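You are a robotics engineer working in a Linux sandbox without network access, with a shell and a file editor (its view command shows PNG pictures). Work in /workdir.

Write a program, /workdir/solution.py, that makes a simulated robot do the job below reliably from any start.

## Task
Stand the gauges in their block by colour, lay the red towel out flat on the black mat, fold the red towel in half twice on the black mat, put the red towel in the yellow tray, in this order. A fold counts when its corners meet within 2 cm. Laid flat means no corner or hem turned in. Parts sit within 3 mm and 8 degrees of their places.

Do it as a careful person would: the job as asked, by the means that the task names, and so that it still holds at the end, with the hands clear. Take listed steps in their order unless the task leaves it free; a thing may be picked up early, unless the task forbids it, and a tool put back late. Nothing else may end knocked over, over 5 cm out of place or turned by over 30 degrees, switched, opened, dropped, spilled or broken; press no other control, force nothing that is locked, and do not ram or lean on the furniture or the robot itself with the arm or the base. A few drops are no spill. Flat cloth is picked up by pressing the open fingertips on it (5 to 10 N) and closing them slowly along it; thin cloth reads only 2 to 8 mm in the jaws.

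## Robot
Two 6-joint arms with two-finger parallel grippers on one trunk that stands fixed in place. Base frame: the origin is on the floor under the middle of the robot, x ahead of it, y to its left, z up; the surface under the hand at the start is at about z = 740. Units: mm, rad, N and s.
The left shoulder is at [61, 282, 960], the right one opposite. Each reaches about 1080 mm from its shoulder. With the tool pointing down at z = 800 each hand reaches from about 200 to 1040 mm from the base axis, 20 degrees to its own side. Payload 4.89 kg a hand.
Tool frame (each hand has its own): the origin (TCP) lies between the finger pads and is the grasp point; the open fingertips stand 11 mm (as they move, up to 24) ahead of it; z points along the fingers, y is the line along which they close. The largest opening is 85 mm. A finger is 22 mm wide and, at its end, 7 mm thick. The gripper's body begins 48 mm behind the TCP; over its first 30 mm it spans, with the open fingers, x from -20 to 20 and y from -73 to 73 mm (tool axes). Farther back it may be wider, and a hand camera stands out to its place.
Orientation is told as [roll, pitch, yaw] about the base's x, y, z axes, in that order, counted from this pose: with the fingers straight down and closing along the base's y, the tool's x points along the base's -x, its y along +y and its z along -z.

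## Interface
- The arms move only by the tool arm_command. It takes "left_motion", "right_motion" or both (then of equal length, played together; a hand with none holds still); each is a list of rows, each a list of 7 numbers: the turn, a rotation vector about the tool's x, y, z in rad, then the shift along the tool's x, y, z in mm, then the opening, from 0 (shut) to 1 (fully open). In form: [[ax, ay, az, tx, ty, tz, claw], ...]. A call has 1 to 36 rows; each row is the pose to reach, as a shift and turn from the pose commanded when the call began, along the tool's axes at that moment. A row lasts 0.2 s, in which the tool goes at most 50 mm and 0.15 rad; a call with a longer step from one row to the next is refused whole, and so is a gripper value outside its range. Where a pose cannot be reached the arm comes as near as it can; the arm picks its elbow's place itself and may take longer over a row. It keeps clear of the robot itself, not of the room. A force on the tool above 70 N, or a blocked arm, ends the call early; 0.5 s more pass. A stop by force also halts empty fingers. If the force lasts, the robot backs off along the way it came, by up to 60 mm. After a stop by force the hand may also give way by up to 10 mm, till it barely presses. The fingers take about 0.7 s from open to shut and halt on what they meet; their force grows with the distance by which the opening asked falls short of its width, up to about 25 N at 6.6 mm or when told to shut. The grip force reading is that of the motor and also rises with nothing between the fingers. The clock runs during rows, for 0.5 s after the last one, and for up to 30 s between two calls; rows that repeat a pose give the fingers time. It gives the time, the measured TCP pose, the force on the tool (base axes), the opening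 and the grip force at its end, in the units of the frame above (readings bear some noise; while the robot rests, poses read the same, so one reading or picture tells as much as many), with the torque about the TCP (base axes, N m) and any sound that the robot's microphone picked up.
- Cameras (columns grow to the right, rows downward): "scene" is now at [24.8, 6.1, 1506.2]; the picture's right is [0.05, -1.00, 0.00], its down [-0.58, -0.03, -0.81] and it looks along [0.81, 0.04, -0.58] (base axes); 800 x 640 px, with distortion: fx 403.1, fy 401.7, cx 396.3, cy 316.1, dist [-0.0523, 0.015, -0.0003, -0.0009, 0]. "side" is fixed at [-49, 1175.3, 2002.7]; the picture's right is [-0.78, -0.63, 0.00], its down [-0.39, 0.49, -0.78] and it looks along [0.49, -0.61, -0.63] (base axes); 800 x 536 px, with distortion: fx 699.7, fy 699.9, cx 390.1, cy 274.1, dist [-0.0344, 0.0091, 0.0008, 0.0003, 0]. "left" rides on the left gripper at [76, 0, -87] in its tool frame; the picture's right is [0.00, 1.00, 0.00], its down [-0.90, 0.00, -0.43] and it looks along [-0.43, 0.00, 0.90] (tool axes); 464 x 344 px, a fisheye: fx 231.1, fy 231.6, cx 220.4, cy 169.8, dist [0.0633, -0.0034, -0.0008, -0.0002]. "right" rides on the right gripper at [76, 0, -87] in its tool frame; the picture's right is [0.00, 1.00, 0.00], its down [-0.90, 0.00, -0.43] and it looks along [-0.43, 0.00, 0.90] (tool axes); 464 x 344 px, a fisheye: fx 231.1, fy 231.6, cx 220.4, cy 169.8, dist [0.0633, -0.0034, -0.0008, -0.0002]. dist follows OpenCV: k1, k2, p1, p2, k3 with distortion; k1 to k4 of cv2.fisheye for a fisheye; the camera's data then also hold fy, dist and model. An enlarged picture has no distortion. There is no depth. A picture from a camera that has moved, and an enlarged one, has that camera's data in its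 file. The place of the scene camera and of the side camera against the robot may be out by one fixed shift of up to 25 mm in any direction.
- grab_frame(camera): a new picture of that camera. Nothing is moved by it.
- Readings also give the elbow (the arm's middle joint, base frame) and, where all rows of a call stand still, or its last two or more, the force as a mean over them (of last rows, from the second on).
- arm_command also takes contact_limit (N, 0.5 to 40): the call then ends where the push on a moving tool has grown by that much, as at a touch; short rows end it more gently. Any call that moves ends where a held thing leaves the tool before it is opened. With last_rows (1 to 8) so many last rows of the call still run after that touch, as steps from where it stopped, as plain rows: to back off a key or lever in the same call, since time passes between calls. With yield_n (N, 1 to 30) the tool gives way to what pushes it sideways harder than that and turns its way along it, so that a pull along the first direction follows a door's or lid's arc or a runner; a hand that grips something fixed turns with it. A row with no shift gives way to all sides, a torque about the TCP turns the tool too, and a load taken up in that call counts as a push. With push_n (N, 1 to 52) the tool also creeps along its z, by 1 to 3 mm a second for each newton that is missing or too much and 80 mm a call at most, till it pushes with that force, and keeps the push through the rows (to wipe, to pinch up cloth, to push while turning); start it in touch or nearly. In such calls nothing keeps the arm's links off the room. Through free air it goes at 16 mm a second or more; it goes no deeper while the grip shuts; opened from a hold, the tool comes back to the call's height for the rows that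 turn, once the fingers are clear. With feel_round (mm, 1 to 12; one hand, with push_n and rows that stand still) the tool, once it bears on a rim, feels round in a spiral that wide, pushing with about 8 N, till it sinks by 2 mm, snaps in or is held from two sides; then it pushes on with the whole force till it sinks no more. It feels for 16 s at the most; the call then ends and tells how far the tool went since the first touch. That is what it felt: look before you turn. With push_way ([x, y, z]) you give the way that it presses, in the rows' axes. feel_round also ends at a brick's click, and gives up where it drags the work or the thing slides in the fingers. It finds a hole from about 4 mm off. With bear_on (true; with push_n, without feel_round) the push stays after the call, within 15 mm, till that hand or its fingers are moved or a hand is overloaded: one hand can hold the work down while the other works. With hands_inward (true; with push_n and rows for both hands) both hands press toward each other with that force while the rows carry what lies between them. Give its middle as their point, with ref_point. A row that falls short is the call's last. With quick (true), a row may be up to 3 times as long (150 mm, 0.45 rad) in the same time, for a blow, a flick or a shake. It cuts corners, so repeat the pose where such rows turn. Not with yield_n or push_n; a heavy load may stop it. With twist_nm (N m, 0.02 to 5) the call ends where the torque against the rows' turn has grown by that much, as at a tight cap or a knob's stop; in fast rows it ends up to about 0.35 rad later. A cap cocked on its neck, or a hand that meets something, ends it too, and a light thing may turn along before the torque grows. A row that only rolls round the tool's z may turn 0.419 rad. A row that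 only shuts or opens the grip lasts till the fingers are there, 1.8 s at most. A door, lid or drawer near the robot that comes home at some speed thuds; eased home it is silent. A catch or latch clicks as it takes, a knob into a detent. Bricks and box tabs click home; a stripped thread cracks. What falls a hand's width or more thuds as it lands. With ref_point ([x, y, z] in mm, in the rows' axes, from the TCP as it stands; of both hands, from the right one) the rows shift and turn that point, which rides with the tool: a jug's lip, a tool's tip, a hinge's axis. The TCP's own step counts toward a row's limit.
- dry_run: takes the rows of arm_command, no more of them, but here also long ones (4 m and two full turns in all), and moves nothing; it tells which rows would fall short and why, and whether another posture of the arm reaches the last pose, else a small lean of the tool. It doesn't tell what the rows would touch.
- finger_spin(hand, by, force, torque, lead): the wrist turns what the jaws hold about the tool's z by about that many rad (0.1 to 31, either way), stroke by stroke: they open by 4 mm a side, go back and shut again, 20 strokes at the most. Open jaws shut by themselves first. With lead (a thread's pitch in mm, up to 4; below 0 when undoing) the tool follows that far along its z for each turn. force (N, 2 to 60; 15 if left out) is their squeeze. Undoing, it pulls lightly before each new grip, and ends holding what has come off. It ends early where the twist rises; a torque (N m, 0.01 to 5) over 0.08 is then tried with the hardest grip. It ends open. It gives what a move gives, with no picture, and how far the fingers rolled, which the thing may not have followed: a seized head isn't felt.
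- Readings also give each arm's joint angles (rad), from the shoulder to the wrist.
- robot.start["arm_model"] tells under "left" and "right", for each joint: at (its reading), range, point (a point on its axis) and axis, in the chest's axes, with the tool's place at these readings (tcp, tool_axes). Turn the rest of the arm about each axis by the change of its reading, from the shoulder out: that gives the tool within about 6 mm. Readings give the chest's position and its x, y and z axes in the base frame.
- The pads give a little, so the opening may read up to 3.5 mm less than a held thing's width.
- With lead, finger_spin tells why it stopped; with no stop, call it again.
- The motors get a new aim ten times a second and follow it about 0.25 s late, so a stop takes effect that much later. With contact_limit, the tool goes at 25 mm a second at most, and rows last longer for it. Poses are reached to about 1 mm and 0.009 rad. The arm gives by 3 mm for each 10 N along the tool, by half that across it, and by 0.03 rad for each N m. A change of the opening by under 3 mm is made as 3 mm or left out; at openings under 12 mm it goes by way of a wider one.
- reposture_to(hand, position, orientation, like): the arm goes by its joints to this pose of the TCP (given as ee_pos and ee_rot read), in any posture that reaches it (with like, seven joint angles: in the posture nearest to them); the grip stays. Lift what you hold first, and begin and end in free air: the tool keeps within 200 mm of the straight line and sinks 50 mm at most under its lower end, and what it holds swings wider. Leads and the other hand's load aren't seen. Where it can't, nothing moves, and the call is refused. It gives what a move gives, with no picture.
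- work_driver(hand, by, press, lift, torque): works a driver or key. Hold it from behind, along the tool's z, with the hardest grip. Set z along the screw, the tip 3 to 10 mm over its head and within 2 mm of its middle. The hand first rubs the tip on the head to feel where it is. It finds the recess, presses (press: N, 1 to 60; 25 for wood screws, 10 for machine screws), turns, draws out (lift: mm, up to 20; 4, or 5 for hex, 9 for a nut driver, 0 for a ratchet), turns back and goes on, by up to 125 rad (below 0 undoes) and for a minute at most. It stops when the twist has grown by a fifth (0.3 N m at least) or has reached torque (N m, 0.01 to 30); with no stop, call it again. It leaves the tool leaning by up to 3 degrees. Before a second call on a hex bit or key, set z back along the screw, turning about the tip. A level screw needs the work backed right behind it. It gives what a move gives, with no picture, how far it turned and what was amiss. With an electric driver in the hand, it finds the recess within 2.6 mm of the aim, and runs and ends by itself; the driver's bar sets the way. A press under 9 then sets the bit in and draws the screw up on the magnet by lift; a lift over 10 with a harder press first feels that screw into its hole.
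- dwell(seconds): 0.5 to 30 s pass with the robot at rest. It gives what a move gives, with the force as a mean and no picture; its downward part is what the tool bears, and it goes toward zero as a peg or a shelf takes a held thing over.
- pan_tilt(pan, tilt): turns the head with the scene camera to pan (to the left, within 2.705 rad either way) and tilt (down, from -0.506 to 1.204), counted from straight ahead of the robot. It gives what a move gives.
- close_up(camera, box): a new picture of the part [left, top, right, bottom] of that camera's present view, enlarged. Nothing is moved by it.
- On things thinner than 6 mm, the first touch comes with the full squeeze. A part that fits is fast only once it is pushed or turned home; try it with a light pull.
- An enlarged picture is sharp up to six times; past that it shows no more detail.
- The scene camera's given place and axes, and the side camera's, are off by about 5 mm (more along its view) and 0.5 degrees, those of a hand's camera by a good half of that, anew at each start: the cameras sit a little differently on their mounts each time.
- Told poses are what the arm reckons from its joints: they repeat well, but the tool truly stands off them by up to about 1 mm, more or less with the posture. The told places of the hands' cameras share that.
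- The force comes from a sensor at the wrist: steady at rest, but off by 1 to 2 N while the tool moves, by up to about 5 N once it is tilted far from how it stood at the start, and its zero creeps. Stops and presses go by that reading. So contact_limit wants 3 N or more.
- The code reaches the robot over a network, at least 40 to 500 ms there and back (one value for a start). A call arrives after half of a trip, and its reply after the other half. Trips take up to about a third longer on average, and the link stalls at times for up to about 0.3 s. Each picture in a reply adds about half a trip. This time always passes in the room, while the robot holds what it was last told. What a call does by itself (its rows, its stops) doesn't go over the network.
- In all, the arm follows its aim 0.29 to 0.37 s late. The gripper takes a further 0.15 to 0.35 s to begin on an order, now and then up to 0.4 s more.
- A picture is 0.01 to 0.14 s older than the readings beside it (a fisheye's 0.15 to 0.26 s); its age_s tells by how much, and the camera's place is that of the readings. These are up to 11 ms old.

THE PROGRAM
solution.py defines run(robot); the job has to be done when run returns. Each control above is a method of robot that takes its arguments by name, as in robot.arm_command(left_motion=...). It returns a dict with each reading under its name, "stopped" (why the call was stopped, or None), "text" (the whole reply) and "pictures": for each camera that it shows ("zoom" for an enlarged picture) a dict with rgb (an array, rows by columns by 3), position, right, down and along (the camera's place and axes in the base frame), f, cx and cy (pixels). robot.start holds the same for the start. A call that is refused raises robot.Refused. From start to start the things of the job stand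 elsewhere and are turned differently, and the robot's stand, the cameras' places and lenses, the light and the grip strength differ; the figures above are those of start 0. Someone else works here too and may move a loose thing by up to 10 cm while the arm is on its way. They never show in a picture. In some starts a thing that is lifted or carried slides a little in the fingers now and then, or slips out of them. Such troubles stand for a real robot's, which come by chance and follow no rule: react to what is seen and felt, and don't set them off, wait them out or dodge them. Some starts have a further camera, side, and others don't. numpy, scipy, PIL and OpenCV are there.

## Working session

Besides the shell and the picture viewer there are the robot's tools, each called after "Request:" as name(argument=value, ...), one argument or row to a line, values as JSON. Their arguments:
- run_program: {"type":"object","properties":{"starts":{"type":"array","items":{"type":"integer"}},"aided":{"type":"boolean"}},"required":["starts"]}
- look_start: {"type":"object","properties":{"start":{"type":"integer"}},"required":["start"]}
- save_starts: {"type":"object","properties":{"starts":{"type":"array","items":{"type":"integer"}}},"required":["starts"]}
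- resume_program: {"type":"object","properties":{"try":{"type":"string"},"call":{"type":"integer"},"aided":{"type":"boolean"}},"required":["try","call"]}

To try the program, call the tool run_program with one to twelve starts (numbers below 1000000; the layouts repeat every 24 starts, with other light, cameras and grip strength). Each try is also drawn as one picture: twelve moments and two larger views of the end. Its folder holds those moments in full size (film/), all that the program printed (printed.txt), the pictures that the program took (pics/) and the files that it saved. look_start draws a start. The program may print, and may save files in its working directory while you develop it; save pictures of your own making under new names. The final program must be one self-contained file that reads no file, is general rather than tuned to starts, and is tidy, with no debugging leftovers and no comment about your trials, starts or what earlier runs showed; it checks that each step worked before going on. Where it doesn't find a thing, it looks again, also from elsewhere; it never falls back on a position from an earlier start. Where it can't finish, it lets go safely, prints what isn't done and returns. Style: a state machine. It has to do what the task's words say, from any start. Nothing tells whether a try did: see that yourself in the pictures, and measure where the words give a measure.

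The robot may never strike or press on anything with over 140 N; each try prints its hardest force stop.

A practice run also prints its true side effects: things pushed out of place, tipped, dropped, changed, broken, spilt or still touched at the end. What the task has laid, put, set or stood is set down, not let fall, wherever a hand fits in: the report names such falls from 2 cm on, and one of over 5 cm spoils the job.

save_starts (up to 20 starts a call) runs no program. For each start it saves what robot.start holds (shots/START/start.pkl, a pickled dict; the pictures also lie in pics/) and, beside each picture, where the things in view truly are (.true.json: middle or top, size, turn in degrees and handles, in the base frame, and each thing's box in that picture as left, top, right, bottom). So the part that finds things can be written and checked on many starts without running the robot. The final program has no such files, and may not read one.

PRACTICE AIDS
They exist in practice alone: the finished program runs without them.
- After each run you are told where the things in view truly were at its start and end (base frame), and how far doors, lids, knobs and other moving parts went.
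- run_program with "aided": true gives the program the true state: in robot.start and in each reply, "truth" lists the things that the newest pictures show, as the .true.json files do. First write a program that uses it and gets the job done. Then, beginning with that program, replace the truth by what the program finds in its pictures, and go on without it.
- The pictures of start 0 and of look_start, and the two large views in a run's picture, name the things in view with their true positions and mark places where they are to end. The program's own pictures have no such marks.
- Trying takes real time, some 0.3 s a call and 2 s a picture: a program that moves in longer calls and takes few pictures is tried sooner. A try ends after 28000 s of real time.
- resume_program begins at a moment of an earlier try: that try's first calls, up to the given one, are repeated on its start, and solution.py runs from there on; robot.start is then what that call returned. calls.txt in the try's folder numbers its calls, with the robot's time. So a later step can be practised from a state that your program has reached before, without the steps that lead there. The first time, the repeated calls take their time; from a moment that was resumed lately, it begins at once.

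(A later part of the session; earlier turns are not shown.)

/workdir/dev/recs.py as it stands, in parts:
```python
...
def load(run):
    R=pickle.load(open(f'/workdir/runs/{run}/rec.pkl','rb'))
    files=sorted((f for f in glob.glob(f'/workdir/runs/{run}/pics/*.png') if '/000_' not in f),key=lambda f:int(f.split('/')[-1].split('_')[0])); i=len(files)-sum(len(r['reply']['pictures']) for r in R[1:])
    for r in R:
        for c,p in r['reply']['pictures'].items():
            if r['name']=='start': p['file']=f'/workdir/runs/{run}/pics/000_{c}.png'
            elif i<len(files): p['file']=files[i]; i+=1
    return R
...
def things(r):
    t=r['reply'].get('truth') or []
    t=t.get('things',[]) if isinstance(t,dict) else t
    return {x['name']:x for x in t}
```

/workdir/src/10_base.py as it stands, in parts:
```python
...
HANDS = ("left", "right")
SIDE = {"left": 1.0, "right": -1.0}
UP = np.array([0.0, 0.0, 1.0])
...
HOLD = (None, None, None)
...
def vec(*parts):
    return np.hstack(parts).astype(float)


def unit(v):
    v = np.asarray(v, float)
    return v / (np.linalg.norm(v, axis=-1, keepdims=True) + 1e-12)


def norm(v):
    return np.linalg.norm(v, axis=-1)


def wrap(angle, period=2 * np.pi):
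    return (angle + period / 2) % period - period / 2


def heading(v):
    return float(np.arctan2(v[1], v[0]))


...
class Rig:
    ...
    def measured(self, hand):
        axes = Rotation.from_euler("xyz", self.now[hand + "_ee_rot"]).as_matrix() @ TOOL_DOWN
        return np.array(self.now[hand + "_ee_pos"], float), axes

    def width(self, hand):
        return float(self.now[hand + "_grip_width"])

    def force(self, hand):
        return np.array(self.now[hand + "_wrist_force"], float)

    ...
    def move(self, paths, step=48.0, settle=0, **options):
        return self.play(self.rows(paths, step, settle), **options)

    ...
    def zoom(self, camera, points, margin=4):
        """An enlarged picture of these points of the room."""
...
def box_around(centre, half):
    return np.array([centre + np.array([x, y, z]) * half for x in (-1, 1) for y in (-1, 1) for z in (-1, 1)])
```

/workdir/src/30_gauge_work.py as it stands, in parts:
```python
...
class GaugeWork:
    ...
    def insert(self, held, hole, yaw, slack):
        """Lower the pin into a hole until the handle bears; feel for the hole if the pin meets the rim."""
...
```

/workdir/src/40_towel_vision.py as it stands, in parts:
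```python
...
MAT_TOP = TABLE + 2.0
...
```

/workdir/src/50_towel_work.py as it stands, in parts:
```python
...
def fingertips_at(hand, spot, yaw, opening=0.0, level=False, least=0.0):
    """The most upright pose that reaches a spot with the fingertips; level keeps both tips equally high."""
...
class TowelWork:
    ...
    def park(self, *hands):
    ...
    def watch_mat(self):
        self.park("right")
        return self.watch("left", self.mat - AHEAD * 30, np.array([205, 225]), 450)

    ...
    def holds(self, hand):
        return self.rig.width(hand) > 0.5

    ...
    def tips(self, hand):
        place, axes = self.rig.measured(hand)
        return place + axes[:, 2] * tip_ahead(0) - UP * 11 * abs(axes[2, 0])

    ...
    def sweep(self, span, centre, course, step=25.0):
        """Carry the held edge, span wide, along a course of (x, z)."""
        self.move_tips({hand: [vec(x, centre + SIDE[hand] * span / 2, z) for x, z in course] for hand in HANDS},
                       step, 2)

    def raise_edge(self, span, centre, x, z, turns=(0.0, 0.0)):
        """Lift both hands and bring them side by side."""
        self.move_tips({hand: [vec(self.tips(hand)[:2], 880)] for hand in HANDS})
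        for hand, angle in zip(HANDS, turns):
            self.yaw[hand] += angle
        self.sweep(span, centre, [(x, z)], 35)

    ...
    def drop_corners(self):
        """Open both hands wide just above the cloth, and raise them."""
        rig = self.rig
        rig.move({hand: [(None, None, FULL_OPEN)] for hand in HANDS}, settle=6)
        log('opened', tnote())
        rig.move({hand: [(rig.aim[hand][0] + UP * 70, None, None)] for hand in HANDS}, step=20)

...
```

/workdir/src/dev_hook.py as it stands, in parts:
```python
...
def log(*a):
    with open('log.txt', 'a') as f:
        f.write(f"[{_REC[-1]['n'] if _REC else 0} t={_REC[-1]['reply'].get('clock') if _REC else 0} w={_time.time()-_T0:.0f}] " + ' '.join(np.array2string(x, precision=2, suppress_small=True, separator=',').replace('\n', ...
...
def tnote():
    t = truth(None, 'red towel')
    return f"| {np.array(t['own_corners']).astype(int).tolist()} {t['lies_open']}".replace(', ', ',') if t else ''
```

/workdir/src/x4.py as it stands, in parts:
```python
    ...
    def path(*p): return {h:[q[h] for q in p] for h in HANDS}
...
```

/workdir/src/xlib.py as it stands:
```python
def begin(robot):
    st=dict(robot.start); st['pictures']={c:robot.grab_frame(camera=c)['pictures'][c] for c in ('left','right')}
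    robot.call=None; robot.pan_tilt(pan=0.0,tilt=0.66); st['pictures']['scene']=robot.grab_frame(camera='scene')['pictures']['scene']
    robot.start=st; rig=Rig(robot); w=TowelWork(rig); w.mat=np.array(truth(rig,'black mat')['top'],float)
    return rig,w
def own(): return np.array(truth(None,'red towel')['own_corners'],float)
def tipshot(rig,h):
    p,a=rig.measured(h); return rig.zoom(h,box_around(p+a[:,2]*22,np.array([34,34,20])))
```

```bash
cd /workdir; cat src/20_gauge_vision.py
```

```text
# ---------------------------------------------------------------- seeing the gauge set

PIN_RADIUS = {"red": 2.5, "orange": 3.0, "yellow": 4.0, "green": 5.0, "blue": 6.0, "black": 7.0}
COLOURS = tuple(PIN_RADIUS)
PIN_LENGTH = 20.0
HANDLE_HALF = 20.0
HANDLE_RADIUS = 10.5
HANDLE_FLAT = 9.7
TIP = HANDLE_HALF + PIN_LENGTH
HOLE_GRID = np.array([[x, y, 0.0] for x in (27, -27) for y in (50, 0, -50)])
RING_WIDTH = 4.5
STAND_HOLE = 8.0


class Plate:
    """The gauge block or the drip stand: a box with six holes in its top."""

    def __init__(self, name, half, height, radii):
        self.name, self.half, self.radii = name, np.array(half, float), np.array(radii, float)
        self.top, self.yaw = vec(0, 0, TABLE + height), 0.0

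    def holes(self):
        return self.top + HOLE_GRID @ turn(UP, self.yaw).T

    def distance(self, points):
        """Distance of points from the box, below zero inside it."""
        local = (points - self.top) @ turn(UP, self.yaw)
        over = np.concatenate([abs(local[..., :2]) - self.half, local[..., 2:]], -1)
        return norm(np.maximum(over, 0)) + np.minimum(over.max(-1), 0)

    def search(self, views, low, high, yaws):
        """Slide the outline over the pictures; returns how well the best place fits."""
        step, span = 1.5, 69
        grid = level_grid(np.array(low) - span * step, np.array(high) + span * step, step, self.top[2])
        seen = sum(v.shows(grid) for v in views)
        fit = sum(v.read(v.likeness(self.name), grid) for v in views) / np.maximum(seen, 1)
        fit = np.where(seen > 0, fit - 0.5, 0).astype(np.float32)
        patch = level_grid([-span * step] * 2, [(span + 0.5) * step] * 2, step, 0)
        best = -np.inf
        for yaw in yaws:
            local = patch @ turn(UP, yaw)
            edge = (abs(local[..., :2]) - self.half).max(-1)
            hole = (norm(local[..., None, :] - HOLE_GRID) - self.radii).min(-1)
            shape = np.where(hole < 0, -3.0, np.where(edge < 0, 1.0, -1.0 * (edge < 8))).astype(np.float32)
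            scores = cv2.matchTemplate(fit, shape, cv2.TM_CCORR) / (0.5 * abs(shape).sum())
            i, j = np.unravel_index(scores.argmax(), scores.shape)
            if scores[i, j] > best:
                best, self.top, self.yaw = scores[i, j], grid[i + span, j + span].copy(), yaw
        return best


def new_block():
    return Plate("wood", (56, 82), 28, [PIN_RADIUS[c] + RING_WIDTH for c in COLOURS])


def new_stand():
    return Plate("stand", (45, 78), 24, [STAND_HOLE] * 6)


def find_circle(view, image, centre, radius, reach=3.5):
    """The middle of a level disc that is bright in the image, or None if it is hidden."""
    spokes = np.array([way(a) for a in np.arange(40) * np.pi / 20])
    centre, wanted = centre.copy(), radius
    for span in (reach, 2.0, 1.2):
        offsets, strength = find_edges(view, image, centre + spokes * radius, spokes, span)
        slopes = np.c_[spokes[:, :2], np.ones(40)]
        change, trust = solve_robustly(slopes, offsets, strength, span / 4, [0.01, 0.01, 0.5])
        centre[:2] += change[:2]
        radius += change[2]
    whole = np.mean((trust > 0.5 * strength) & (strength > 0.12)) > 0.8
    return centre if whole and abs(radius - wanted) < 1.2 else None


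def find_rings(view, block):
    """The pixels of the block's coloured rings, by their number."""
    rings = {}
    for i, (colour, hole) in enumerate(zip(COLOURS, block.holes())):
        centre = find_circle(view, view.likeness(colour), hole, block.radii[i])
        if centre is not None:
            rings[i] = view.pixel(centre)
    return rings


def calibrate(views, block):
    """Fit the block's pose and the hand camera's true seat to the rings seen from several sides."""
    sightings = []
    for view in views:
        rough = new_block()
        rough.search([view], block.top[:2] - 15, block.top[:2] + 15, [block.yaw])
        sightings.append(find_rings(view, rough))
    if sum(len(rings) >= 4 for rings in sightings) < 3:
        raise Failed("the rings on the gauge block are not in clear view")
    height = block.top[2]

    def misses(x):
        block.top, block.yaw = x[:3].copy(), x[3]
        parts = [x[4:7] / 40, x[7:] * 12, [(x[2] - height) / 1.5]]
        for view, rings in zip(views, sightings):
            view.mount(x[4:])
            for i, pixel in rings.items():
                parts.append(np.cross(block.holes()[i] - view.place, view.ray(pixel)))
        return np.hstack(parts)

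    for _ in range(2):
        fit = optimize.least_squares(misses, vec(block.top, block.yaw, np.zeros(6)), loss="soft_l1",
                                     f_scale=0.4, x_scale=[1, 1, 1, 0.01, 1, 1, 1, 0.01, 0.01, 0.01])
        spread = np.sqrt(np.mean(misses(fit.x)[7:] ** 2))
        sightings = [find_rings(view, block) for view in views]
    if spread > 1.0:
        raise Failed("the views of the gauge block do not agree")
    return fit.x[4:], spread


def refine_stand(views, stand):
    """Fit the drip stand to its open holes; returns their numbers."""
    for reach in (4.5, 2.5):
        found = [(i, find_circle(v, v.likeness("black"), hole, STAND_HOLE, reach))
                 for v in views for i, hole in enumerate(stand.holes())]
        found = [(i, centre) for i, centre in found if centre is not None]
        if not found:
            return set()
        arms = (stand.holes() - stand.top)[[i for i, _ in found]]
        misses = np.array([centre for _, centre in found]) - stand.top - arms
        slopes = np.array([row for a in arms for row in ([1, 0, -a[1]], [0, 1, a[0]])])
        change, _ = solve_robustly(slopes, misses[:, :2].ravel(), np.ones(len(slopes)), 1.0, [0.01, 0.01, 50])
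        stand.top[:2] += change[:2]
        stand.yaw += change[2]
    return {i for i, _ in found}


class Gauge:
    """A pin gauge: the middle of its eight-sided handle, and axes whose z runs from pin to handle."""

    CORNERS = np.array([way((k + 0.5) * np.pi / 4) * HANDLE_RADIUS + UP * z
                        for z in (-HANDLE_HALF, HANDLE_HALF) for k in range(8)])

    def __init__(self, colour, centre, axis, roll=0.0):
        self.colour, self.centre, self.score = colour, np.array(centre, float), 0.0
        self.axes = turn(UP, heading(axis)) @ turn([0, 1, 0], np.arccos(axis[2])) @ turn(UP, roll)

    @property
    def axis(self):
        return self.axes[:, 2]

    @property
    def tilt(self):
        return float(np.arccos(np.clip(self.axis[2], -1, 1)))

    def distance(self, points):
        """Distance of points from the handle and the pin."""
        local = (points - self.centre) @ self.axes
        out, along = norm(local[..., :2]), local[..., 2]
        parts = [np.stack([out - radius, abs(along - middle) - half], -1) for radius, middle, half in (
            (HANDLE_RADIUS, 0, HANDLE_HALF), (PIN_RADIUS[self.colour], -TIP + PIN_LENGTH / 2, PIN_LENGTH / 2))]
        return np.min([norm(np.maximum(p, 0)) + np.minimum(p.max(-1), 0) for p in parts], axis=0)

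    def outline(self, view):
        """Points on the handle's outline as the camera sees it, and their outward normals."""
        corners = self.centre + self.CORNERS @ self.axes.T
        hull = corners[cv2.convexHull(view.pixel(corners).astype(np.float32), returnPoints=False)[:, 0]]
        ends = np.roll(hull, -1, axis=0)
        normals = unit(np.cross(hull - view.place, ends - hull))
        normals *= np.sign(np.sum(normals * (hull - self.centre), axis=1, keepdims=True))
        sight = unit(self.centre - view.place)
        counts = np.maximum(1, norm(np.cross(ends - hull, sight)) / 2.2).astype(int)
        side = np.repeat(np.arange(len(hull)), counts)
        share = np.hstack([(np.arange(n) + 0.5) / n for n in counts])[:, None]
        return hull[side] * (1 - share) + ends[side] * share, normals[side]

    def fit(self, views, reaches, damping=(0.03, 0.03, 0.03, 8, 8, 8)):
        """Draw the outline onto the edges of its colour, and score the result."""
        for reach in reaches:
            slopes, misses, weights = [], [], []
            for view in views:
                points, normals = self.outline(view)
                offsets, strength = find_edges(view, view.likeness(self.colour), points, normals, reach)
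                slopes.append(np.c_[normals, np.cross(points - self.centre, normals)])
                misses.append(offsets)
                weights.append(np.minimum(strength, 0.4))
            change, _ = solve_robustly(np.vstack(slopes), np.hstack(misses), np.hstack(weights),
                                       reach / 2.5, damping)
            self.centre = self.centre + change[:3]
            self.axes = Rotation.from_rotvec(change[3:]).as_matrix() @ self.axes
        self.score = float(np.mean([self.match(view) for view in views]))
        return self

    def match(self, view):
        """From 0 to 1: how much of the outline is an edge with the right colour inside."""
        image = view.likeness(self.colour)
        points, normals = self.outline(view)
        inner = view.read(image, points - normals * 1.3)
        outer = view.read(image, points + normals * 1.3, 1.0)
        core = view.read(image, self.centre + (points - self.centre) * np.array([0.2, 0.6])[:, None, None])
        return np.mean(ramp(inner - outer, 0.03, 0.3)) * np.mean(ramp(core, 0.2, 0.5))

    def pin_evidence(self, views, end):
        """How clearly a steel pin shows at one end (+1 or -1) of the handle."""
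        radius, total = PIN_RADIUS[self.colour], 0.0
        for view in views:
            across = unit(np.cross(self.axis, self.centre - view.place))
            along = self.centre + np.outer(np.linspace(TIP - 14, TIP - 3, 12), self.axis * end)
            grid = along[:, None] + np.outer(np.linspace(-radius - 1.5, radius + 1.5, 25), across)
            shade = np.median(view.read(np.log(view.rgb.min(2) + 8.0).astype(np.float32), grid, 4.0), axis=0)
            total += abs(np.diff(shade)).sum() - abs(shade[0] - shade[-1])
        return total

    def settle(self, views, plates):
        """Decide which end bears the pin."""
        if abs(self.axis[2]) > 0.35:
            flip = self.axis[2] < 0
            if self.centre[2] < TABLE + HANDLE_HALF + 5 and abs(self.axis[2]) > 0.9:
                flip = not flip
        else:
            room = [min(p.distance(self.centre + self.axis * end * (TIP - 2)) for p in plates) for end in (1, -1)]
            if min(room) < -1 < max(room):
                flip = room[0] > room[1]
            else:
                flip = self.pin_evidence(views, 1) > self.pin_evidence(views, -1)
        if flip:
            self.axes = self.axes * [1, -1, -1]
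        return self

    def sharpen(self, views):
        """The best fit from several rolls of the handle about its axis."""
        tries = [Gauge(self.colour, self.centre, self.axis, roll).fit(views, (3, 2, 1.5, 1.5))
                 for roll in np.arange(4) * np.pi / 16]
        return max(tries, key=lambda g: g.score)

    def rest(self, views, plates):
        """A gauge that stands or lies has a known tilt and height: fit only what is left."""
        under = [p.top[2] for p in plates if p.distance(vec(self.centre[:2], TABLE)) < 0]
        floor = under[0] if under else TABLE
        if self.tilt < 0.25:
            axis, height = UP, floor + (HANDLE_HALF if under else TIP)
            rolls = np.arange(4) * np.pi / 16
        elif abs(self.tilt - np.pi / 2) < 0.3:
            axis, height = way(heading(self.axis)), floor + HANDLE_FLAT + 0.3
            rolls = [0.0]
        else:
            return self
        if abs(self.centre[2] - height) > 8:
            return self
        tries = [Gauge(self.colour, vec(self.centre[:2], height), axis, roll)
                 .fit(views, (4, 3, 2, 1.5, 1.5), (0.03, 0.03, 1e6, 1e8, 1e8, 8)) for roll in rolls]
        return max(tries, key=lambda g: g.score)


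def find_gauge(colour, views, low, high, plates):
    """Search a part of the table for one gauge; returns the best fit, or None."""
    step = 3.0
    levels = np.stack([level_grid(low, high, step, TABLE + z) for z in (10, 22, 34, 44, 56, 68)])
    shown = np.array([view.shows(levels) for view in views])
    layers = np.array([view.read(view.likeness(colour), levels) for view in views])
    solid = np.where(shown, layers, 1).min(0) * (shown.sum(0) >= 2)
    for plate in plates:
        solid[plate.distance(levels) < 4] = 0
    lumps = ndimage.gaussian_filter(solid, (0.6, 2, 2), mode="nearest")
    if colour == "black":
        lumps -= 0.9 * ndimage.grey_opening(lumps, size=(1, 17, 17))
    axes = [UP] + [way(a) for a in np.arange(6) * np.pi / 6]
    axes += [unit(way(a) + UP) for a in np.arange(8) * np.pi / 4]
    fits, first = [], lumps.max()
    for _ in range(6):
        peak = np.unravel_index(lumps.argmax(), lumps.shape)
        if lumps[peak] < max(0.12, 0.35 * first) or any(g.score > 0.8 for g in fits):
            break
        seed = levels[peak]
        lumps[norm(levels - seed) < 25] = 0
        near = [view for view in views if view.shows(seed, 5)]
        tries = [Gauge(colour, seed, axis).fit(near, (10, 8, 6, 4, 3)) for axis in axes]
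        best = max(tries, key=lambda g: g.score).sharpen(near)
        if best.centre[2] > TABLE + 5 and min(p.distance(best.centre) for p in plates) > 5:
            fits.append(best.settle(near, plates).rest(near, plates))
    best = max(fits, key=lambda g: g.score, default=None)
    return best if best and best.score > 0.4 else None
```

```bash
cd /workdir; cat src/30_gauge_work.py; cat src/x3.py src/x6.py src/x7.py; cat dev/build.sh dev/strip.py dev/tl.sh dev/recs.py dev/calls.py
```

```text
# ---------------------------------------------------------------- working with the gauges

class Retry(Exception):
    """Something was not as expected: look again and choose anew."""


class Grasp:
    """A way to take a gauge: the tool's pose and opening, and how the gauge then sits in the tool."""

    def __init__(self, gauge, place, axes, opening, endwise=False):
        self.place, self.axes, self.opening, self.endwise = place, axes, opening, endwise
        self.colour = gauge.colour
        self.centre = axes.T @ (gauge.centre - place)
        self.axis = axes.T @ gauge.axis
        self.exit = unit(UP - axes[:, 2]) if gauge.tilt > 0.1 else UP

    def upright_at(self, tip, yaw):
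        """The tool's pose that holds the gauge upright with the end of its pin at tip."""
        axes = tool(yaw, np.arctan2(-self.axis[0], -self.axis[2]))
        return tip + UP * TIP - axes @ self.centre, axes


class GaugeWork:
    """Brings the six gauges into the block with the left hand."""

    hand = "left"

    def __init__(self, rig):
        self.rig = rig
        self.block, self.stand = new_block(), None
        self.gauges = {}
        self.attempts = dict.fromkeys(COLOURS, 0)

    @property
    def plates(self):
        return [self.block] + [self.stand] * (self.stand is not None)

    def hole(self, colour):
        return self.block.holes()[COLOURS.index(colour)]

    def seated(self, colour):
        gauge = self.gauges.get(colour)
        if gauge is None or gauge.tilt > 0.14:
            return False
        off = gauge.centre - UP * HANDLE_HALF - self.hole(colour)
        return norm(off[:2]) < 4 and abs(off[2]) < 3

    # -- looking

    def view(self, target, half, distance, yaw=0.0, slant=0.0):
        """A close picture of a box around the target; the camera slants as the arm's reach needs."""
        for slant in slant + np.arange(8) * 0.1:
            place, axes = viewpoint(target, distance, yaw, slant)
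            if spare_reach(self.hand, place, axes) > 8:
                break
        self.rig.travel(self.hand, place, axes, FULL_OPEN, height=min(890.0, max(place[2], 860.0)), settle=2)
        return self.rig.zoom(self.hand, box_around(target, half))

    def overview(self, shift=0.0):
        middle = vec(self.block.top[0] - 135, self.block.top[1] + 20, TABLE + 15)
        views = []
        for side in (-1, 1):
            place, axes = viewpoint(middle + (shift, side * 85, 0), 390, 0.0, 0.12)
            self.rig.travel(self.hand, place, axes, FULL_OPEN, settle=2)
            views.append(self.rig.zoom(self.hand, box_around(middle, np.array([190, 190, 0]))))
        return views, middle[:2] - (215, 220), middle[:2] + (215, 220)

    def find_block(self, scene):
        """Find the block from the head, then measure it and the hand camera from close by."""
        rig, block = self.rig, self.block
        if block.search([scene], (620, -100), (1000, 700), np.arange(-6, 6) * np.pi / 12) < 0.25:
            raise Failed("the gauge block is not in sight")
        views, low, high = self.overview()
        rig.balance(self.hand, views[0], low, high)
        rig.balance(self.hand, views[1], low, high)
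        block.search(views[:1], block.top[:2] - 60, block.top[:2] + 60, np.arange(-18, 18) * np.pi / 36)
        rim = np.array([way(a) for a in np.arange(12) * np.pi / 6])

        def ring_match(yaw):
            block.yaw = yaw
            return sum(views[0].read(views[0].likeness(c), hole + rim * (radius - 1.5)).mean()
                       for c, hole, radius in zip(COLOURS, block.holes(), block.radii))
        block.yaw = max((block.yaw, wrap(block.yaw + np.pi)), key=ring_match)
        close = [self.view(block.top, np.array([48, 72, 0]), 220, yaw, slant)
                 for yaw, slant in ((1.2, 0.3), (0, 0.75), (0, 0.2), (-1.2, 0.3))]
        rig.seat[self.hand], spread = calibrate(views + close, block)
        log('block', block.top, block.yaw * 1000, 'seat', rig.seat[self.hand] * [1, 1, 1, 57, 57, 57], spread)

    def survey(self):
        """Find the stand and all gauges; what is missing is looked for from other places."""
        self.gauges, views = {}, []
        for shift in (0.0, 70.0, -90.0):
            views, low, high = self.overview(shift)
            self.find_stand(views, low + 60, high - 60)
            wide = 90 * (shift != 0)
            for colour in COLOURS:
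                if colour not in self.gauges:
                    gauge = find_gauge(colour, views, low - wide, high + wide, self.plates)
                    if gauge:
                        self.gauges[colour] = gauge
                    log('survey', colour, *describe(self.rig, gauge))
            if len(self.gauges) == len(COLOURS):
                break

    def find_stand(self, views, low, high):
        stand = new_stand()
        fit = stand.search(views, low, high, np.arange(-18, 18) * np.pi / 36)
        self.stand = stand if fit > 0.35 else None
        seen = refine_stand(views, stand) if self.stand else None
        log('stand', fit, stand.top, stand.yaw, seen, truth(None, 'drip stand'))

    def locate(self, colour, views, near):
        gauge = find_gauge(colour, views, near[:2] - 40, near[:2] + 40, self.plates)
        log('locate', colour, *describe(self.rig, gauge))
        if gauge is None:
            raise Retry(f"the {colour} gauge is no longer where it was")
        self.gauges[colour] = gauge
        return gauge

    # -- planning

    def clearance(self, points, ignore=None):
        """How far points stay from the things on the table, and from the card behind the block."""
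        low = points[points[:, 2] < TABLE + 110]
        things = self.plates + [g for c, g in self.gauges.items() if c != ignore]
        gaps = [thing.distance(low).min() for thing in things] if len(low) else []
        return min(gaps + [self.block.top[0] + 125 - points[:, 0].max(), 30.0])

    def room(self, place, axes, opening, exit_way, ignore, load=None):
        """The clearance of the hand at a pose and on its way out; below zero if it cannot be there."""
        away = place + exit_way * 60
        spare = min(spare_reach(self.hand, p, axes) for p in (place, away, vec(away[:2], 890)))
        if spare < 8:
            return spare - 58
        points = hand_points(opening) @ axes.T + place
        if min(points[:, 2].min() - 0.5, arm_posture(self.hand, place, axes)[2][:, 2].min() - 75) < TABLE:
            return -40.0
        if load is not None:
            points = np.vstack([points, load])
        return self.clearance(np.vstack([points + exit_way * d for d in (0, 8, 18, 35)]), ignore)

    def upright_grasps(self, gauge):
        flat = heading(gauge.axes[:, 0])
        for yaw in wrap(flat + np.arange(8) * np.pi / 4):
            for lean in (0.17, 0.0):
                axes = tool(yaw, lean)
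                place = gauge.centre - UP * 1.5 - axes[:, 2] * tip_ahead(20)
                place -= way(yaw) * (-10 * np.tan(lean))
                for opening in (40.0, 30.0):
                    yield Grasp(gauge, place, axes, opening), 1.2 * abs(yaw) + 3 * (lean == 0) + (opening < 40)

    def tilted_grasps(self, gauge):
        """Grasps across the handle from which a turn of the hand brings the gauge upright."""
        for side in (1, -1):
            yaw = wrap(heading(gauge.axis * side))
            for final in np.radians((10, 25, 38, 50, 60, 68)):
                for final in (final, -final):
                    lean = final - side * gauge.tilt
                    if abs(lean) > 0.95 or final * side < -0.2:
                        continue
                    axes = tool(yaw, lean)
                    for along, opening in ((4, 36.0), (9, 36.0), (4, 28.0), (9, 28.0)):
                        place = self.reach_down(gauge.centre + gauge.axis * along, gauge, axes)
                        yield Grasp(gauge, place, axes, opening), (
                            4 * abs(abs(final) - min(0.87, gauge.tilt / 2)) + (opening < 36) + (along > 4))

    def reach_down(self, spot, gauge, axes, width=20.0):
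        """The tool's place that has the pads at this spot, as deep as the ground lets the fingertips go."""
        under = [p.top[2] for p in self.plates if p.distance(vec(gauge.centre[:2], TABLE)) < 0]
        place = spot - axes[:, 2] * (tip_ahead(width) - 11)
        lowest = place[2] + axes[2, 2] * tip_ahead(width) - 11 * abs(axes[2, 0])
        return place + UP * max(0.0, (under[0] if under else TABLE) + 2.6 - lowest)

    def shifting_grasps(self, gauge):
        """Grasps from straight above, across or end to end, that serve to lay a gauge down elsewhere."""
        for quarter in range(4):
            axes = tool(wrap(heading(gauge.axis) + quarter * np.pi / 2))
            if quarter % 2 == 0:
                for along, opening in ((0, 36.0), (0, 27.0), (10, 27.0), (-10, 27.0)):
                    place = self.reach_down(gauge.centre + gauge.axis * along, gauge, axes)
                    yield Grasp(gauge, place, axes, opening), abs(along) / 10 + (opening < 36)
            elif abs(gauge.axis[2]) < 0.2:
                for aside in (0, 3, -3, 6, -6):
                    for opening in (74.0, 68.0):
                        spot = gauge.centre - gauge.axis * PIN_LENGTH / 2 + axes[:, 0] * aside
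                        place = self.reach_down(spot, gauge, axes, 58.0)
                        yield Grasp(gauge, place, axes, opening, True), 2 + abs(aside) / 4 + (opening < 74) / 2

    def best_grasp(self, gauge, candidates, usable=lambda grasp: True):
        """The grasp with the most room for the least cost, and its room."""
        rated = []
        for grasp, cost in candidates:
            room = self.room(grasp.place, grasp.axes, grasp.opening, grasp.exit, gauge.colour)
            rated.append((min(room, 7.0) * 1.5 - cost, room, grasp))
        rated.sort(key=lambda r: -r[0])
        return next(((grasp, room) for _, room, grasp in rated[:12] if usable(grasp)), (None, -50.0))

    def best_yaw(self, grasp, hole):
        """The hand's yaw for standing the held gauge in a hole, and the room that it leaves."""
        handle = hole + UP * (HANDLE_HALF + 1) + Gauge.CORNERS * [1, 1, 0.99]
        best = (-np.inf, 0.0, -50.0)
        for yaw in sorted(np.arange(-7, 8) * np.pi / 8, key=abs):
            if 7.0 - abs(yaw) <= best[0]:
                break
            place, axes = grasp.upright_at(hole - UP * PIN_LENGTH, yaw)
            room = self.room(place, axes, 32.0, UP, grasp.colour, handle + UP * 7)
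            best = max(best, (min(room, 7.0) - abs(yaw), yaw, room))
        return best[1:]

    def best_rest(self, grasp):
        """An open hole of the drip stand and a yaw for standing the held gauge there, with the room."""
        options = []
        for i, hole in enumerate(self.stand.holes() if self.stand else []):
            others = [g.distance(hole + UP * 20) for c, g in self.gauges.items() if c != grasp.colour]
            if min(others, default=99) > 20:
                yaw, room = self.best_yaw(grasp, hole)
                options.append((min(room, 7.0) - abs(yaw) - hole[0] / 100, i, yaw, room))
        return max(options)[1:] if options else (None, 0.0, -50.0)

    def plan(self, gauge):
        """What to do with a gauge next: (kind of move, grasp, room)."""
        if gauge.tilt < 0.1:
            hole = self.hole(gauge.colour)
            grasp, room = self.best_grasp(gauge, self.upright_grasps(gauge),
                                          lambda g: self.best_yaw(g, hole)[1] > 1.5)
            return "seat", grasp, room
        grasp, room = self.best_grasp(gauge, self.tilted_grasps(gauge), lambda g: self.best_rest(g)[2] > 3)
        if room > 2:
            return "raise", grasp, room
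        other, other_room = self.best_grasp(gauge, self.shifting_grasps(gauge))
        return ("shift", other, other_room - 3) if other_room > room else ("raise", grasp, room - 3)

    def choose(self):
        """The gauge to handle next: leaning ones, then standing ones, then lying ones, given room."""
        def rank(gauge):
            kind = 0 if 0.1 < gauge.tilt < 1.2 else 1 if gauge.tilt <= 0.1 else 2
            return self.attempts[gauge.colour] // 4, kind, -self.hole(gauge.colour)[0]
        waiting = sorted((g for c, g in self.gauges.items() if not self.seated(c) and self.attempts[c] < 10),
                         key=rank)
        rooms = []
        for gauge in waiting:
            kind, grasp, room = self.plan(gauge)
            log('choose', gauge.colour, kind, room)
            if room > 2:
                return gauge
            rooms.append(room if grasp else -np.inf)
        return waiting[int(np.argmax(rooms))] if rooms and max(rooms) > -12 else None

    # -- handling

    def holds(self):
        return self.rig.width(self.hand) > 13

    def carry(self, place, axes):
        self.rig.travel(self.hand, place, axes, settle=2)
        if not self.holds():
            raise Retry("the gauge has slipped from the fingers")
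        if norm(self.rig.measured(self.hand)[0] - place) > 4:
            self.rig.travel(self.hand, place, axes, settle=2)

    def pick(self, gauge):
        """Measure the gauge from close by and take it; returns the kind of move and the grasp."""
        rig, hand, colour = self.rig, self.hand, gauge.colour
        self.attempts[colour] += 1
        half = np.array([42, 42, 25])
        kind, grasp, _ = self.plan(gauge)
        yaw = np.clip(split(grasp.axes)[0], -1.6, 1.6) if grasp else 0.0
        views = [self.view(gauge.centre, half, 225, yaw, 0.0)]
        if kind != "seat":
            side = wrap(heading(gauge.axis) + np.pi / 2, np.pi)
            views.append(self.view(gauge.centre, half, 260, side, 0.6))
            gauge = self.locate(colour, views, gauge.centre)
            kind, grasp, _ = self.plan(gauge)
        if grasp is None:
            raise Retry(f"there is no room to take the {colour} gauge")
        rig.travel(hand, grasp.place + grasp.exit * 55, grasp.axes, grasp.opening, settle=3)
        views.append(rig.zoom(hand, box_around(gauge.centre, half * 0.8)))
        before, gauge = gauge, self.locate(colour, views, gauge.centre)
        if norm(gauge.centre - before.centre) > 8 or gauge.match(views[-1]) < 0.25:
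            raise Retry(f"the {colour} gauge has moved")
        place = grasp.place + (gauge.centre - before.centre) * [1, 1, kind != "seat" and gauge.tilt < 1.2]
        if kind == "seat":
            place[2] += gauge.centre[2] - before.centre[2]
        axes = grasp.axes
        log('pick', colour, kind, place, np.degrees(split(axes)[0]), np.degrees(norm(split(axes)[1])), grasp.opening)
        rig.trim(hand, place + grasp.exit * (32 if kind == "seat" else 25), axes)
        if rig.go(hand, place, step=5, contact_limit=5)["stopped"]:
            short = (rig.measured(hand)[0] - place) @ grasp.exit
            log('stopped short', short, rig.force(hand))
            rig.go(hand, rig.aim[hand][0] + grasp.exit * (1.5 if short < 4 else 45), step=15)
            if short >= 4:
                raise Retry(f"the fingers met something on their way to the {colour} gauge")
        rig.move({hand: [(None, None, w) for w in np.linspace(grasp.opening, 54 if grasp.endwise else 15, 6)[1:]]
                  + [(None, None, 0.0)]}, settle=3)
        held = Grasp(gauge, *rig.measured(hand), grasp.opening, grasp.endwise)
        width = rig.width(hand)
        log('gripped', width, rig.now['left_grasp_force'], rig.force(hand), held.centre, held.axis)
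        if not (54 < width < 63 if grasp.endwise else 15 < width < 23):
            self.release(grasp.opening, grasp.exit)
            raise Retry(f"the fingers did not close on the {colour} gauge")
        held.centre[1] *= grasp.endwise
        del self.gauges[colour]
        rig.go(hand, rig.aim[hand][0] + grasp.exit * 32, step=12)
        return kind, held

    def release(self, opening, exit_way=UP):
        rig, hand = self.rig, self.hand
        rig.squeeze(hand, opening, 4)
        rig.go(hand, rig.aim[hand][0] + exit_way * 45, step=15)

    def insert(self, held, hole, yaw, slack):
        """Lower the pin into a hole until the handle bears; feel for the hole if the pin meets the rim."""
        rig, hand = self.rig, self.hand
        rim, axes = held.upright_at(hole, yaw)
        down = (axes.T @ -UP).tolist()

        def depth():
            return rim[2] - rig.measured(hand)[0][2]

        rig.trim(hand, rim + UP * 4, axes)
        stopped = rig.go(hand, rim - UP * 6, step=1.5, contact_limit=4)["stopped"]
        log('enter', depth(), rig.force(hand), stopped and stopped[:40])
        if stopped and depth() < 5 and self.holds():
            reply = rig.move({hand: [HOLD] * 3}, push_n=8, feel_round=4 + slack, push_way=down)
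            rig.aim[hand] = rig.measured(hand)
            log('felt', depth(), rig.measured(hand)[0] - rim, rig.force(hand), reply['text'][-300:].replace('\n', '|'))
        for limit in (6, 12):
            if 3 < depth() < PIN_LENGTH - 1.5 and self.holds():
                rig.go(hand, vec(rig.aim[hand][0][:2], rim[2] - PIN_LENGTH - 4), step=3, contact_limit=limit)
                log('down', depth(), rig.force(hand))
        return depth()

    def seat(self, held):
        rig, hand, colour = self.rig, self.hand, held.colour
        hole = self.hole(colour)
        yaw, _ = self.best_yaw(held, hole)
        self.carry(*held.upright_at(hole + UP * 16, yaw))
        view = rig.zoom(hand, box_around(hole + UP * 22, np.array([28, 28, 30])))
        i = COLOURS.index(colour)
        ring = find_circle(view, view.likeness(colour), hole, self.block.radii[i])
        log('ring', None if ring is None else ring - hole, 'truth', *describe(rig, None, colour))
        if ring is not None:
            hole = ring
        depth = self.insert(held, hole, yaw, 0)
        self.finish(held, hole, depth)

    def finish(self, held, hole, depth):
        """Let go of a gauge that is in its hole; lay down one that is not."""
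        if not self.holds():
            raise Retry("the gauge has slipped from the fingers")
        if depth < 9:
            self.rig.go(self.hand, self.rig.aim[self.hand][0] + UP * 25, step=10)
            self.shift(held)
            raise Retry(f"the {held.colour} gauge did not go into its hole")
        self.release(32.0)
        self.gauges[held.colour] = Gauge(held.colour, hole + UP * HANDLE_HALF, UP)
        log('placed', *describe(self.rig, self.gauges[held.colour]))

    def raise_up(self, held):
        i, yaw, _ = self.best_rest(held)
        if i is None:
            return self.seat(held)
        hole = self.stand.holes()[i]
        self.carry(*held.upright_at(hole + UP * 16, yaw))
        view = self.rig.zoom(self.hand, box_around(hole + UP * 22, np.array([28, 28, 30])))
        seen = find_circle(view, view.likeness("black"), hole, STAND_HOLE)
        log('stand hole', None if seen is None else seen - hole, 'truth', *describe(self.rig, None, held.colour))
        self.finish(held, hole, self.insert(held, hole, yaw, 2))

    def shift(self, held):
        """Lay or stand the held gauge on a free part of the table, as it sits in the fingers."""
        rig, hand = self.rig, self.hand
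        spots = level_grid(self.block.top[:2] - (265, 90), self.block.top[:2] + (-225, 130), 15, TABLE + 10)
        ring = np.array([way(a) * r for a in np.arange(8) * np.pi / 4 for r in (20, 45)])
        spot = max(spots.reshape(-1, 3), key=lambda s: self.clearance(s + ring) - norm(s - spots.mean((0, 1))) / 50)
        if held.endwise:
            axes = tool()
        elif abs(held.axis[2]) > 0.8:
            axes = held.upright_at(spot, 0.0)[1]
        else:
            axes = tool(np.pi / 2, np.arctan2(held.axis[2] * np.sign(held.axis[0]), abs(held.axis[0])))
        axis = axes @ held.axis
        centre = vec(spot[:2], TABLE + max(HANDLE_FLAT, TIP * abs(axis[2])))
        place = centre - axes @ held.centre
        self.carry(place + UP * 14, axes)
        rig.go(hand, place - UP * 8, step=2.5, contact_limit=3.5)
        rig.go(hand, rig.aim[hand][0] + UP * 0.8)
        self.release(76.0 if held.endwise else 36.0)
        self.gauges[held.colour] = Gauge(held.colour, centre, axis)

    def handle(self, gauge):
        kind, held = self.pick(gauge)
        {"seat": self.seat, "raise": self.raise_up, "shift": self.shift}[kind](held)
def run(robot):
    rig=Rig(robot)
    rig.move({'left':[(vec(480,620,1050),tool(),85)],'right':[(vec(480,-560,1050),tool(),85)]})
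    rig.call('pan_tilt',pan=0.05,tilt=0.72); sc=rig.look('scene')
    rig.balance('scene',sc,(620,-500),(1050,550))
    w=GaugeWork(rig); w.find_block(sc); w.survey()
    for i in range(30):
        g=w.choose()
        if g is None: break
        try: w.handle(g)
        except Retry as e:
            log('RETRY',e); w.survey()
    w.survey()
    print('seated',[c for c in COLOURS if w.seated(c)],w.attempts)
def run(robot):
    rig=Rig(robot); w=TowelWork(rig); w.mat=np.array(truth(rig,'black mat')['top'],float); my=w.mat[1]
    key=int(sum(truth(rig,'red pin gauge')['centre']))
    w.park(*HANDS); rig.call('pan_tilt',pan=0.0,tilt=0.66); rig.look('scene')
    for h in HANDS: rig.balance(h,rig.views[h],(600,-700),(1050,700))
    def anywhere():
        w.park('left'); c=np.array(truth(rig,'red towel')['centre']); return w.watch('right',vec(c[:2],MAT_TOP),np.array([190,220]),420)
    o=anywhere(); n=0
    for i in range(8):
        try:
            pair=w.best_hem(o)
            if pair:
                size=[(8,24),(12,32),(20,36)][(key+n)%3]; style=(key//3+n)%3; n+=1
                log('VARIANT',size,style); w.lay_out(pair,size,style); o=w.watch_mat()
                if n==3: break
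            elif w.trail(o): w.open_out(); o=w.watch_mat()
            else: w.let_go({'right':-LEFT}); o=anywhere()
        except Retry as e:
            log('RETRY',e)
            held={h:-AHEAD for h in HANDS if w.holds(h) and rig.width(h)<12}
            if held: w.let_go(held)
            o=anywhere()
def run(robot):
    rig,w=begin(robot); w.park(*HANDS)
    tests=[('right',2,20,36,0),('left',1,27,40,1),('right',2,27,40,2),('left',1,20,36,3)]
    for h,k,inset,opening,style in tests:
        rig.look('scene'); C=own(); c=vec(C[k][:2],MAT_TOP); d=unit(vec((C[(k+2)%4]-c)[:2],0)); spot=c+d*inset
        log('TEST',h,k,inset,opening,style,tnote())
        bearing = heading(spot - (60, 420 * SIDE[h], 0)); yaw=bearing+wrap(heading(d)+np.pi/2-bearing,np.pi); w.yaw[h]=yaw
        place,axes=fingertips_at(h,spot,yaw,opening,True)
        rig.travel(h, place + UP * 12, axes, opening, height=850.0)
        rig.go(h, place - UP * 6, step=5, contact_limit=3.5)
        for part in (vec(1,1,1,0.875,0.75,0.625,0.5,0.5,0.5),vec(0.375,0.25,0.125,0,0,0,0)):
            rig.move({h:[(None,None,opening*s) for s in part]},push_n=7,bear_on=True); rig.aim[h]=(rig.measured(h)[0],axes)
            tipshot(rig,h); log('closing',rig.width(h),rig.force(h),tnote())
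        rig.go(h,rig.aim[h][0]+UP*15,step=10,settle=1)
        rig.go(h,rig.aim[h][0]+UP*45+d*15,step=15,settle=1); tipshot(rig,h); log('up',rig.width(h),tnote())
        if not w.holds(h): w.park(h); continue
        end=c+d*(inset+opening/2-3); base=fingertips_at(h,end,yaw)[0]
        if style==0:
            rig.go(h,base+UP*5,step=12); rig.move({h:[(None,None,50.)]},settle=4)
        elif style==1:
            rig.go(h,base+UP*22+d*5,step=12); rig.move({h:[(None,None,85.)]},settle=5)
        elif style==2:
            rig.move({h:[(base+UP*10-d*6,None,None),(base+UP*1,None,None)]},step=8); p=rig.aim[h][0]
            rig.move({h:[(p,None,0.)]*3+[(p-d*(opening/2+5)*s,None,(opening+4)*s) for s in np.linspace(0,1,9)[1:]]+[HOLD]*3},push_n=5); rig.aim[h]=(rig.measured(h)[0],axes)
        else:
            lean=turn(np.cross(d,UP),0.9)@axes
            rig.go(h,end+UP*16-lean[:,2]*24,lean,step=12); rig.move({h:[(None,None,30.)]},settle=4)
        tipshot(rig,h); log('opened',tnote())
        rig.go(h,rig.aim[h][0]+UP*50-d*(30 if style==3 else 0),step=15); w.park(h)
        rig.zoom('scene',box_around(c+d*40,np.array([65,65,10]))); log('done',tnote())
#!/bin/bash
# usage: build.sh main-file(s)
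cd /workdir; cat src/[1-6]*.py "$@" src/dev_hook.py > solution.py; python3 -m py_compile solution.py && echo built
"""strip.py out cols size run[:first[:last]] ... : zoom pictures labelled with the call number"""
import sys,cv2,numpy as np; sys.path.insert(0,'/workdir/dev'); import recs
out,cols,size=sys.argv[1],int(sys.argv[2]),int(sys.argv[3]); tiles=[]
for a in sys.argv[4:]:
    p=a.split(':'); R=recs.load(p[0]); lo=int(p[1]) if len(p)>1 and p[1] else 1; hi=int(p[2]) if len(p)>2 else 10**6; row=[]
    for r in R[lo:hi+1]:
        z=r['reply']['pictures'].get('zoom')
        if z and 'file' in z:
            im=cv2.imread(z['file']); h,w=im.shape[:2]; im=im[:,(w-h)//2:(w+h)//2]
            if r['args']['camera']!='scene': im=im[::-1,::-1]
            im=cv2.resize(im,(size,size),interpolation=cv2.INTER_AREA)
            cv2.putText(im,f"{p[0].split('start')[1]}:{r['n']}{r['args']['camera'][0]}",(2,14),0,0.5,(0,0,0),3); cv2.putText(im,f"{p[0].split('start')[1]}:{r['n']}{r['args']['camera'][0]}",(2,14),0,0.5,(0,255,255),1); row.append(im)
    tiles+=row
tiles+=[np.zeros_like(tiles[0])]*(-len(tiles)%cols)
cv2.imwrite(out,np.vstack([np.hstack(tiles[i:i+cols]) for i in range(0,len(tiles),cols)]))
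#!/bin/bash
# brief towel log
for d in "$@"; do echo "== $d"; grep -vE "outline" runs/$d/log.txt | sed -E 's/^\[([0-9]+) [^]]*\]/\1/; s/\| \[\[.*\]\]//; s/ +/ /g; s/\.[0-9]*,/,/g; s/,743\. \]/]/; s/the fingers did not catch the towel.s/NOCATCH/; s/the towel has slipped from the fingers/SLIP/' | cut -c1-90 | tr '\n' ';'; echo; done
import pickle,glob,sys,cv2,numpy as np
def load(run):
    R=pickle.load(open(f'/workdir/runs/{run}/rec.pkl','rb'))
    files=sorted((f for f in glob.glob(f'/workdir/runs/{run}/pics/*.png') if '/000_' not in f),key=lambda f:int(f.split('/')[-1].split('_')[0])); i=len(files)-sum(len(r['reply']['pictures']) for r in R[1:])
    for r in R:
        for c,p in r['reply']['pictures'].items():
            if r['name']=='start': p['file']=f'/workdir/runs/{run}/pics/000_{c}.png'
            elif i<len(files): p['file']=files[i]; i+=1
    return R
def pic(r,Picture,c=None):
    p=dict(r['reply']['pictures'][c] if c else next(iter(r['reply']['pictures'].values())))
    p['rgb']=cv2.imread(p['file'])[...,::-1].copy() if p.get('rgb') is None else cv2.imdecode(p['rgb'],1)
    return Picture(p)
def things(r):
    t=r['reply'].get('truth') or []
    t=t.get('things',[]) if isinstance(t,dict) else t
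    return {x['name']:x for x in t}
import sys; sys.path.insert(0,'/workdir/dev'); import recs, numpy as np
R=recs.load(sys.argv[1])
for r in R[int(sys.argv[2]):int(sys.argv[3])+1]:
    p=r['reply']; t=recs.things(r).get('red towel'); a=r['args']
    if r['name']!='arm_command': print(r['n'],r['name']); continue
    o=f"{r['n']} "+' '.join(f"{k[:4]}={len(v) if 'motion' in k else v}" for k,v in a.items() if k!='push_way')
    for h in ('left','right'):
        if h+'_motion' in a: o+=f" {h[0].upper()}{[round(v) for v in p[h+'_ee_pos']]} w{p[h+'_grip_width']} F{[round(v) for v in p[h+'_wrist_force']]}"
    if t and len(sys.argv)>4: o+=' '+str(np.array(t['own_corners']).astype(int).tolist())
    extra=[l for l in p['text'].split('\n') if not any(l.startswith(k) for k in ('clock','left_','right_','chest','head','left joints','right joints','truth'))]
    print(o.replace(', ',','),' | '.join(extra)[:330])
```

View /workdir/start0/pics/000_scene.png

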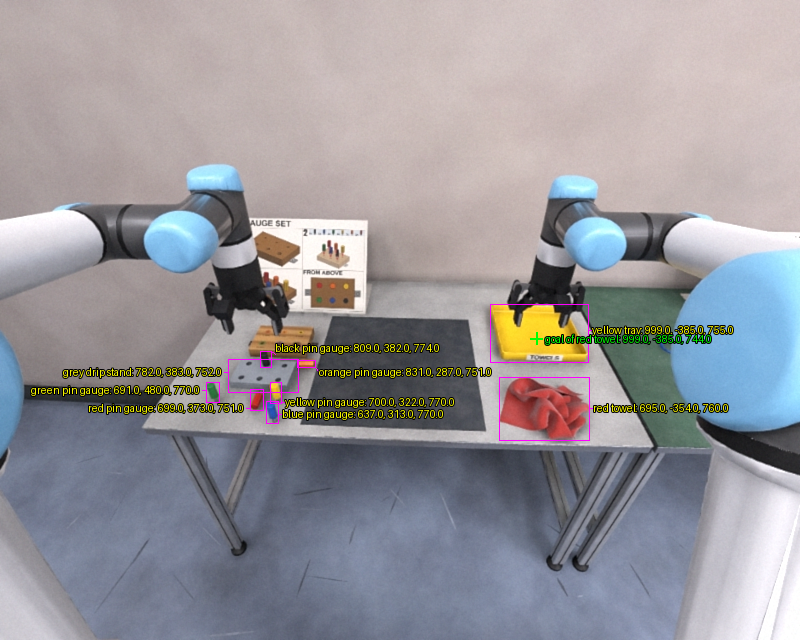

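```bash
cd /workdir
python3 - <<'E'
import sys; sys.path.insert(0,'dev'); import recs
R=recs.load('009_start14'); t=recs.things(R[45]); print(t['red towel']); print(t.get('yellow tray')); print(t.get('black mat'))
E
cat > src/x9.py <<'E'
def pinch_both(w,grips,opening,force=7,rows=8):
    rig=w.rig; poses={}
    for h,(spot,line) in grips.items():
        bearing=heading(spot-(60,420*SIDE[h],0)); pref=-SIDE[h]*np.pi/2 if abs(line[0])>0.7 else bearing
        w.yaw[h]=pref+wrap(heading(line)+np.pi/2-pref,np.pi)
        poses[h]=fingertips_at(h,spot,w.yaw[h],opening,level=True)
    rig.move({h:[(vec(rig.aim[h][0][:2],max(rig.aim[h][0][2],860)),None,None),(vec(p[:2],860),a,opening),HOLD,(p+UP*3,a,None)] for h,(p,a) in poses.items()},settle=2)
    closing=[(None,None,opening*s) for s in vec(1,1,1,1,1,1,1,np.linspace(1,0,rows+1)[1:],0,0,0)]
    r=rig.move({h:closing for h in grips},push_n=force)
    log('closed',[(rig.width(h),rig.force(h),w.tips(h)) for h in grips],r['stopped'])
    for h in grips: rig.aim[h]=(rig.measured(h)[0],poses[h][1])
    rig.move({h:[(rig.aim[h][0]+UP*15,None,None)] for h in grips},step=10,settle=1)
    log('pinched',[rig.width(h) for h in grips],tnote())
def snap(w,z=760,half=(200,220,30)): w.rig.zoom('scene',box_around(vec(w.mat[0]-30,w.mat[1],z),np.array(half)))
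def frame():
    C=own(); C[:,2]=MAT_TOP; o=np.argsort(C[:,0]); near=sorted(C[o[:2]],key=lambda c:-c[1]); far=sorted(C[o[2:]],key=lambda c:-c[1]); return near,far
def run(robot):
    rig,w=begin(robot); w.park(*HANDS); y=w.mat[1]
    near,far=frame(); hem=unit(near[0]-near[1]); body=np.cross(hem,UP)
    for k,(inset,opening) in enumerate(((24,38),(30,48),(36,58))):
        near,far=frame(); hem=unit(near[0]-near[1]); body=np.cross(hem,UP)
        pinch_both(w,{h:(c-hem*SIDE[h]*16+body*inset,body) for h,c in zip(HANDS,near)},opening)
        if all(w.holds(h) for h in HANDS): break
        rig.move({h:[(None,None,85.)] for h in HANDS},settle=4); rig.move({h:[(rig.aim[h][0]+UP*80,None,None)] for h in HANDS}); snap(w)
    else: return
    span=norm(w.tips('left')-w.tips('right'))-2
    w.yaw={h:-SIDE[h]*np.pi/2 for h in HANDS}
    w.raise_edge(span,y,900,1095); snap(w,930,(50,220,200)); log('hang',tnote())
    w.sweep(span,y,[(1000,1095),(1000,1040),(900,945),(770,825),(720,772),(690,760)]); snap(w); log('laid',tnote())
    w.drop_corners(); w.park(*HANDS); o=w.watch_mat(); w.park('left')
    near,far=frame(); mids=[(n+f)/2 for n,f in zip(near,far)]; hem=unit(mids[0]-mids[1]); body=np.cross(hem,UP)
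    pinch_both(w,{h:(m-hem*SIDE[h]*22,body) for h,m in zip(HANDS,mids)},56); snap(w)
    span=norm(w.tips('left')-w.tips('right'))-1; x=w.tips('left')[0]
    w.sweep(span,y,[(x,850),(x,930)]); snap(w,850,(50,220,120)); log('hang',tnote())
    w.sweep(span,y,[(x+70,930),(x+55,885),(x-20,820),(x-80,772),(x-110,760)]); snap(w); log('laid',tnote())
    w.drop_corners(); w.park(*HANDS); o=w.watch_mat(); w.park('left'); snap(w)
E
dev/build.sh src/xlib.py src/x9.py
```

```text
{'name': 'red towel', 'centre': [855.0, -89.0, 744.0], 'corners': [[718.0, -267.0, 743.0], [972.0, -237.0, 751.0], [1002.0, 79.0, 751.0], [683.0, 53.0, 743.0]], 'top_z': 765.0, 'own_corners': [[1002.0, 79.0, 751.0], [683.0, 53.0, 743.0], [718.0, -267.0, 743.0], [965.0, -191.0, 763.0]], 'lies_open': 0.94}
None
{'name': 'black mat', 'top': [850.0, -70.0, 742.0], 'size': [440.0, 440.0], 'yaw': -90.0}
built
```

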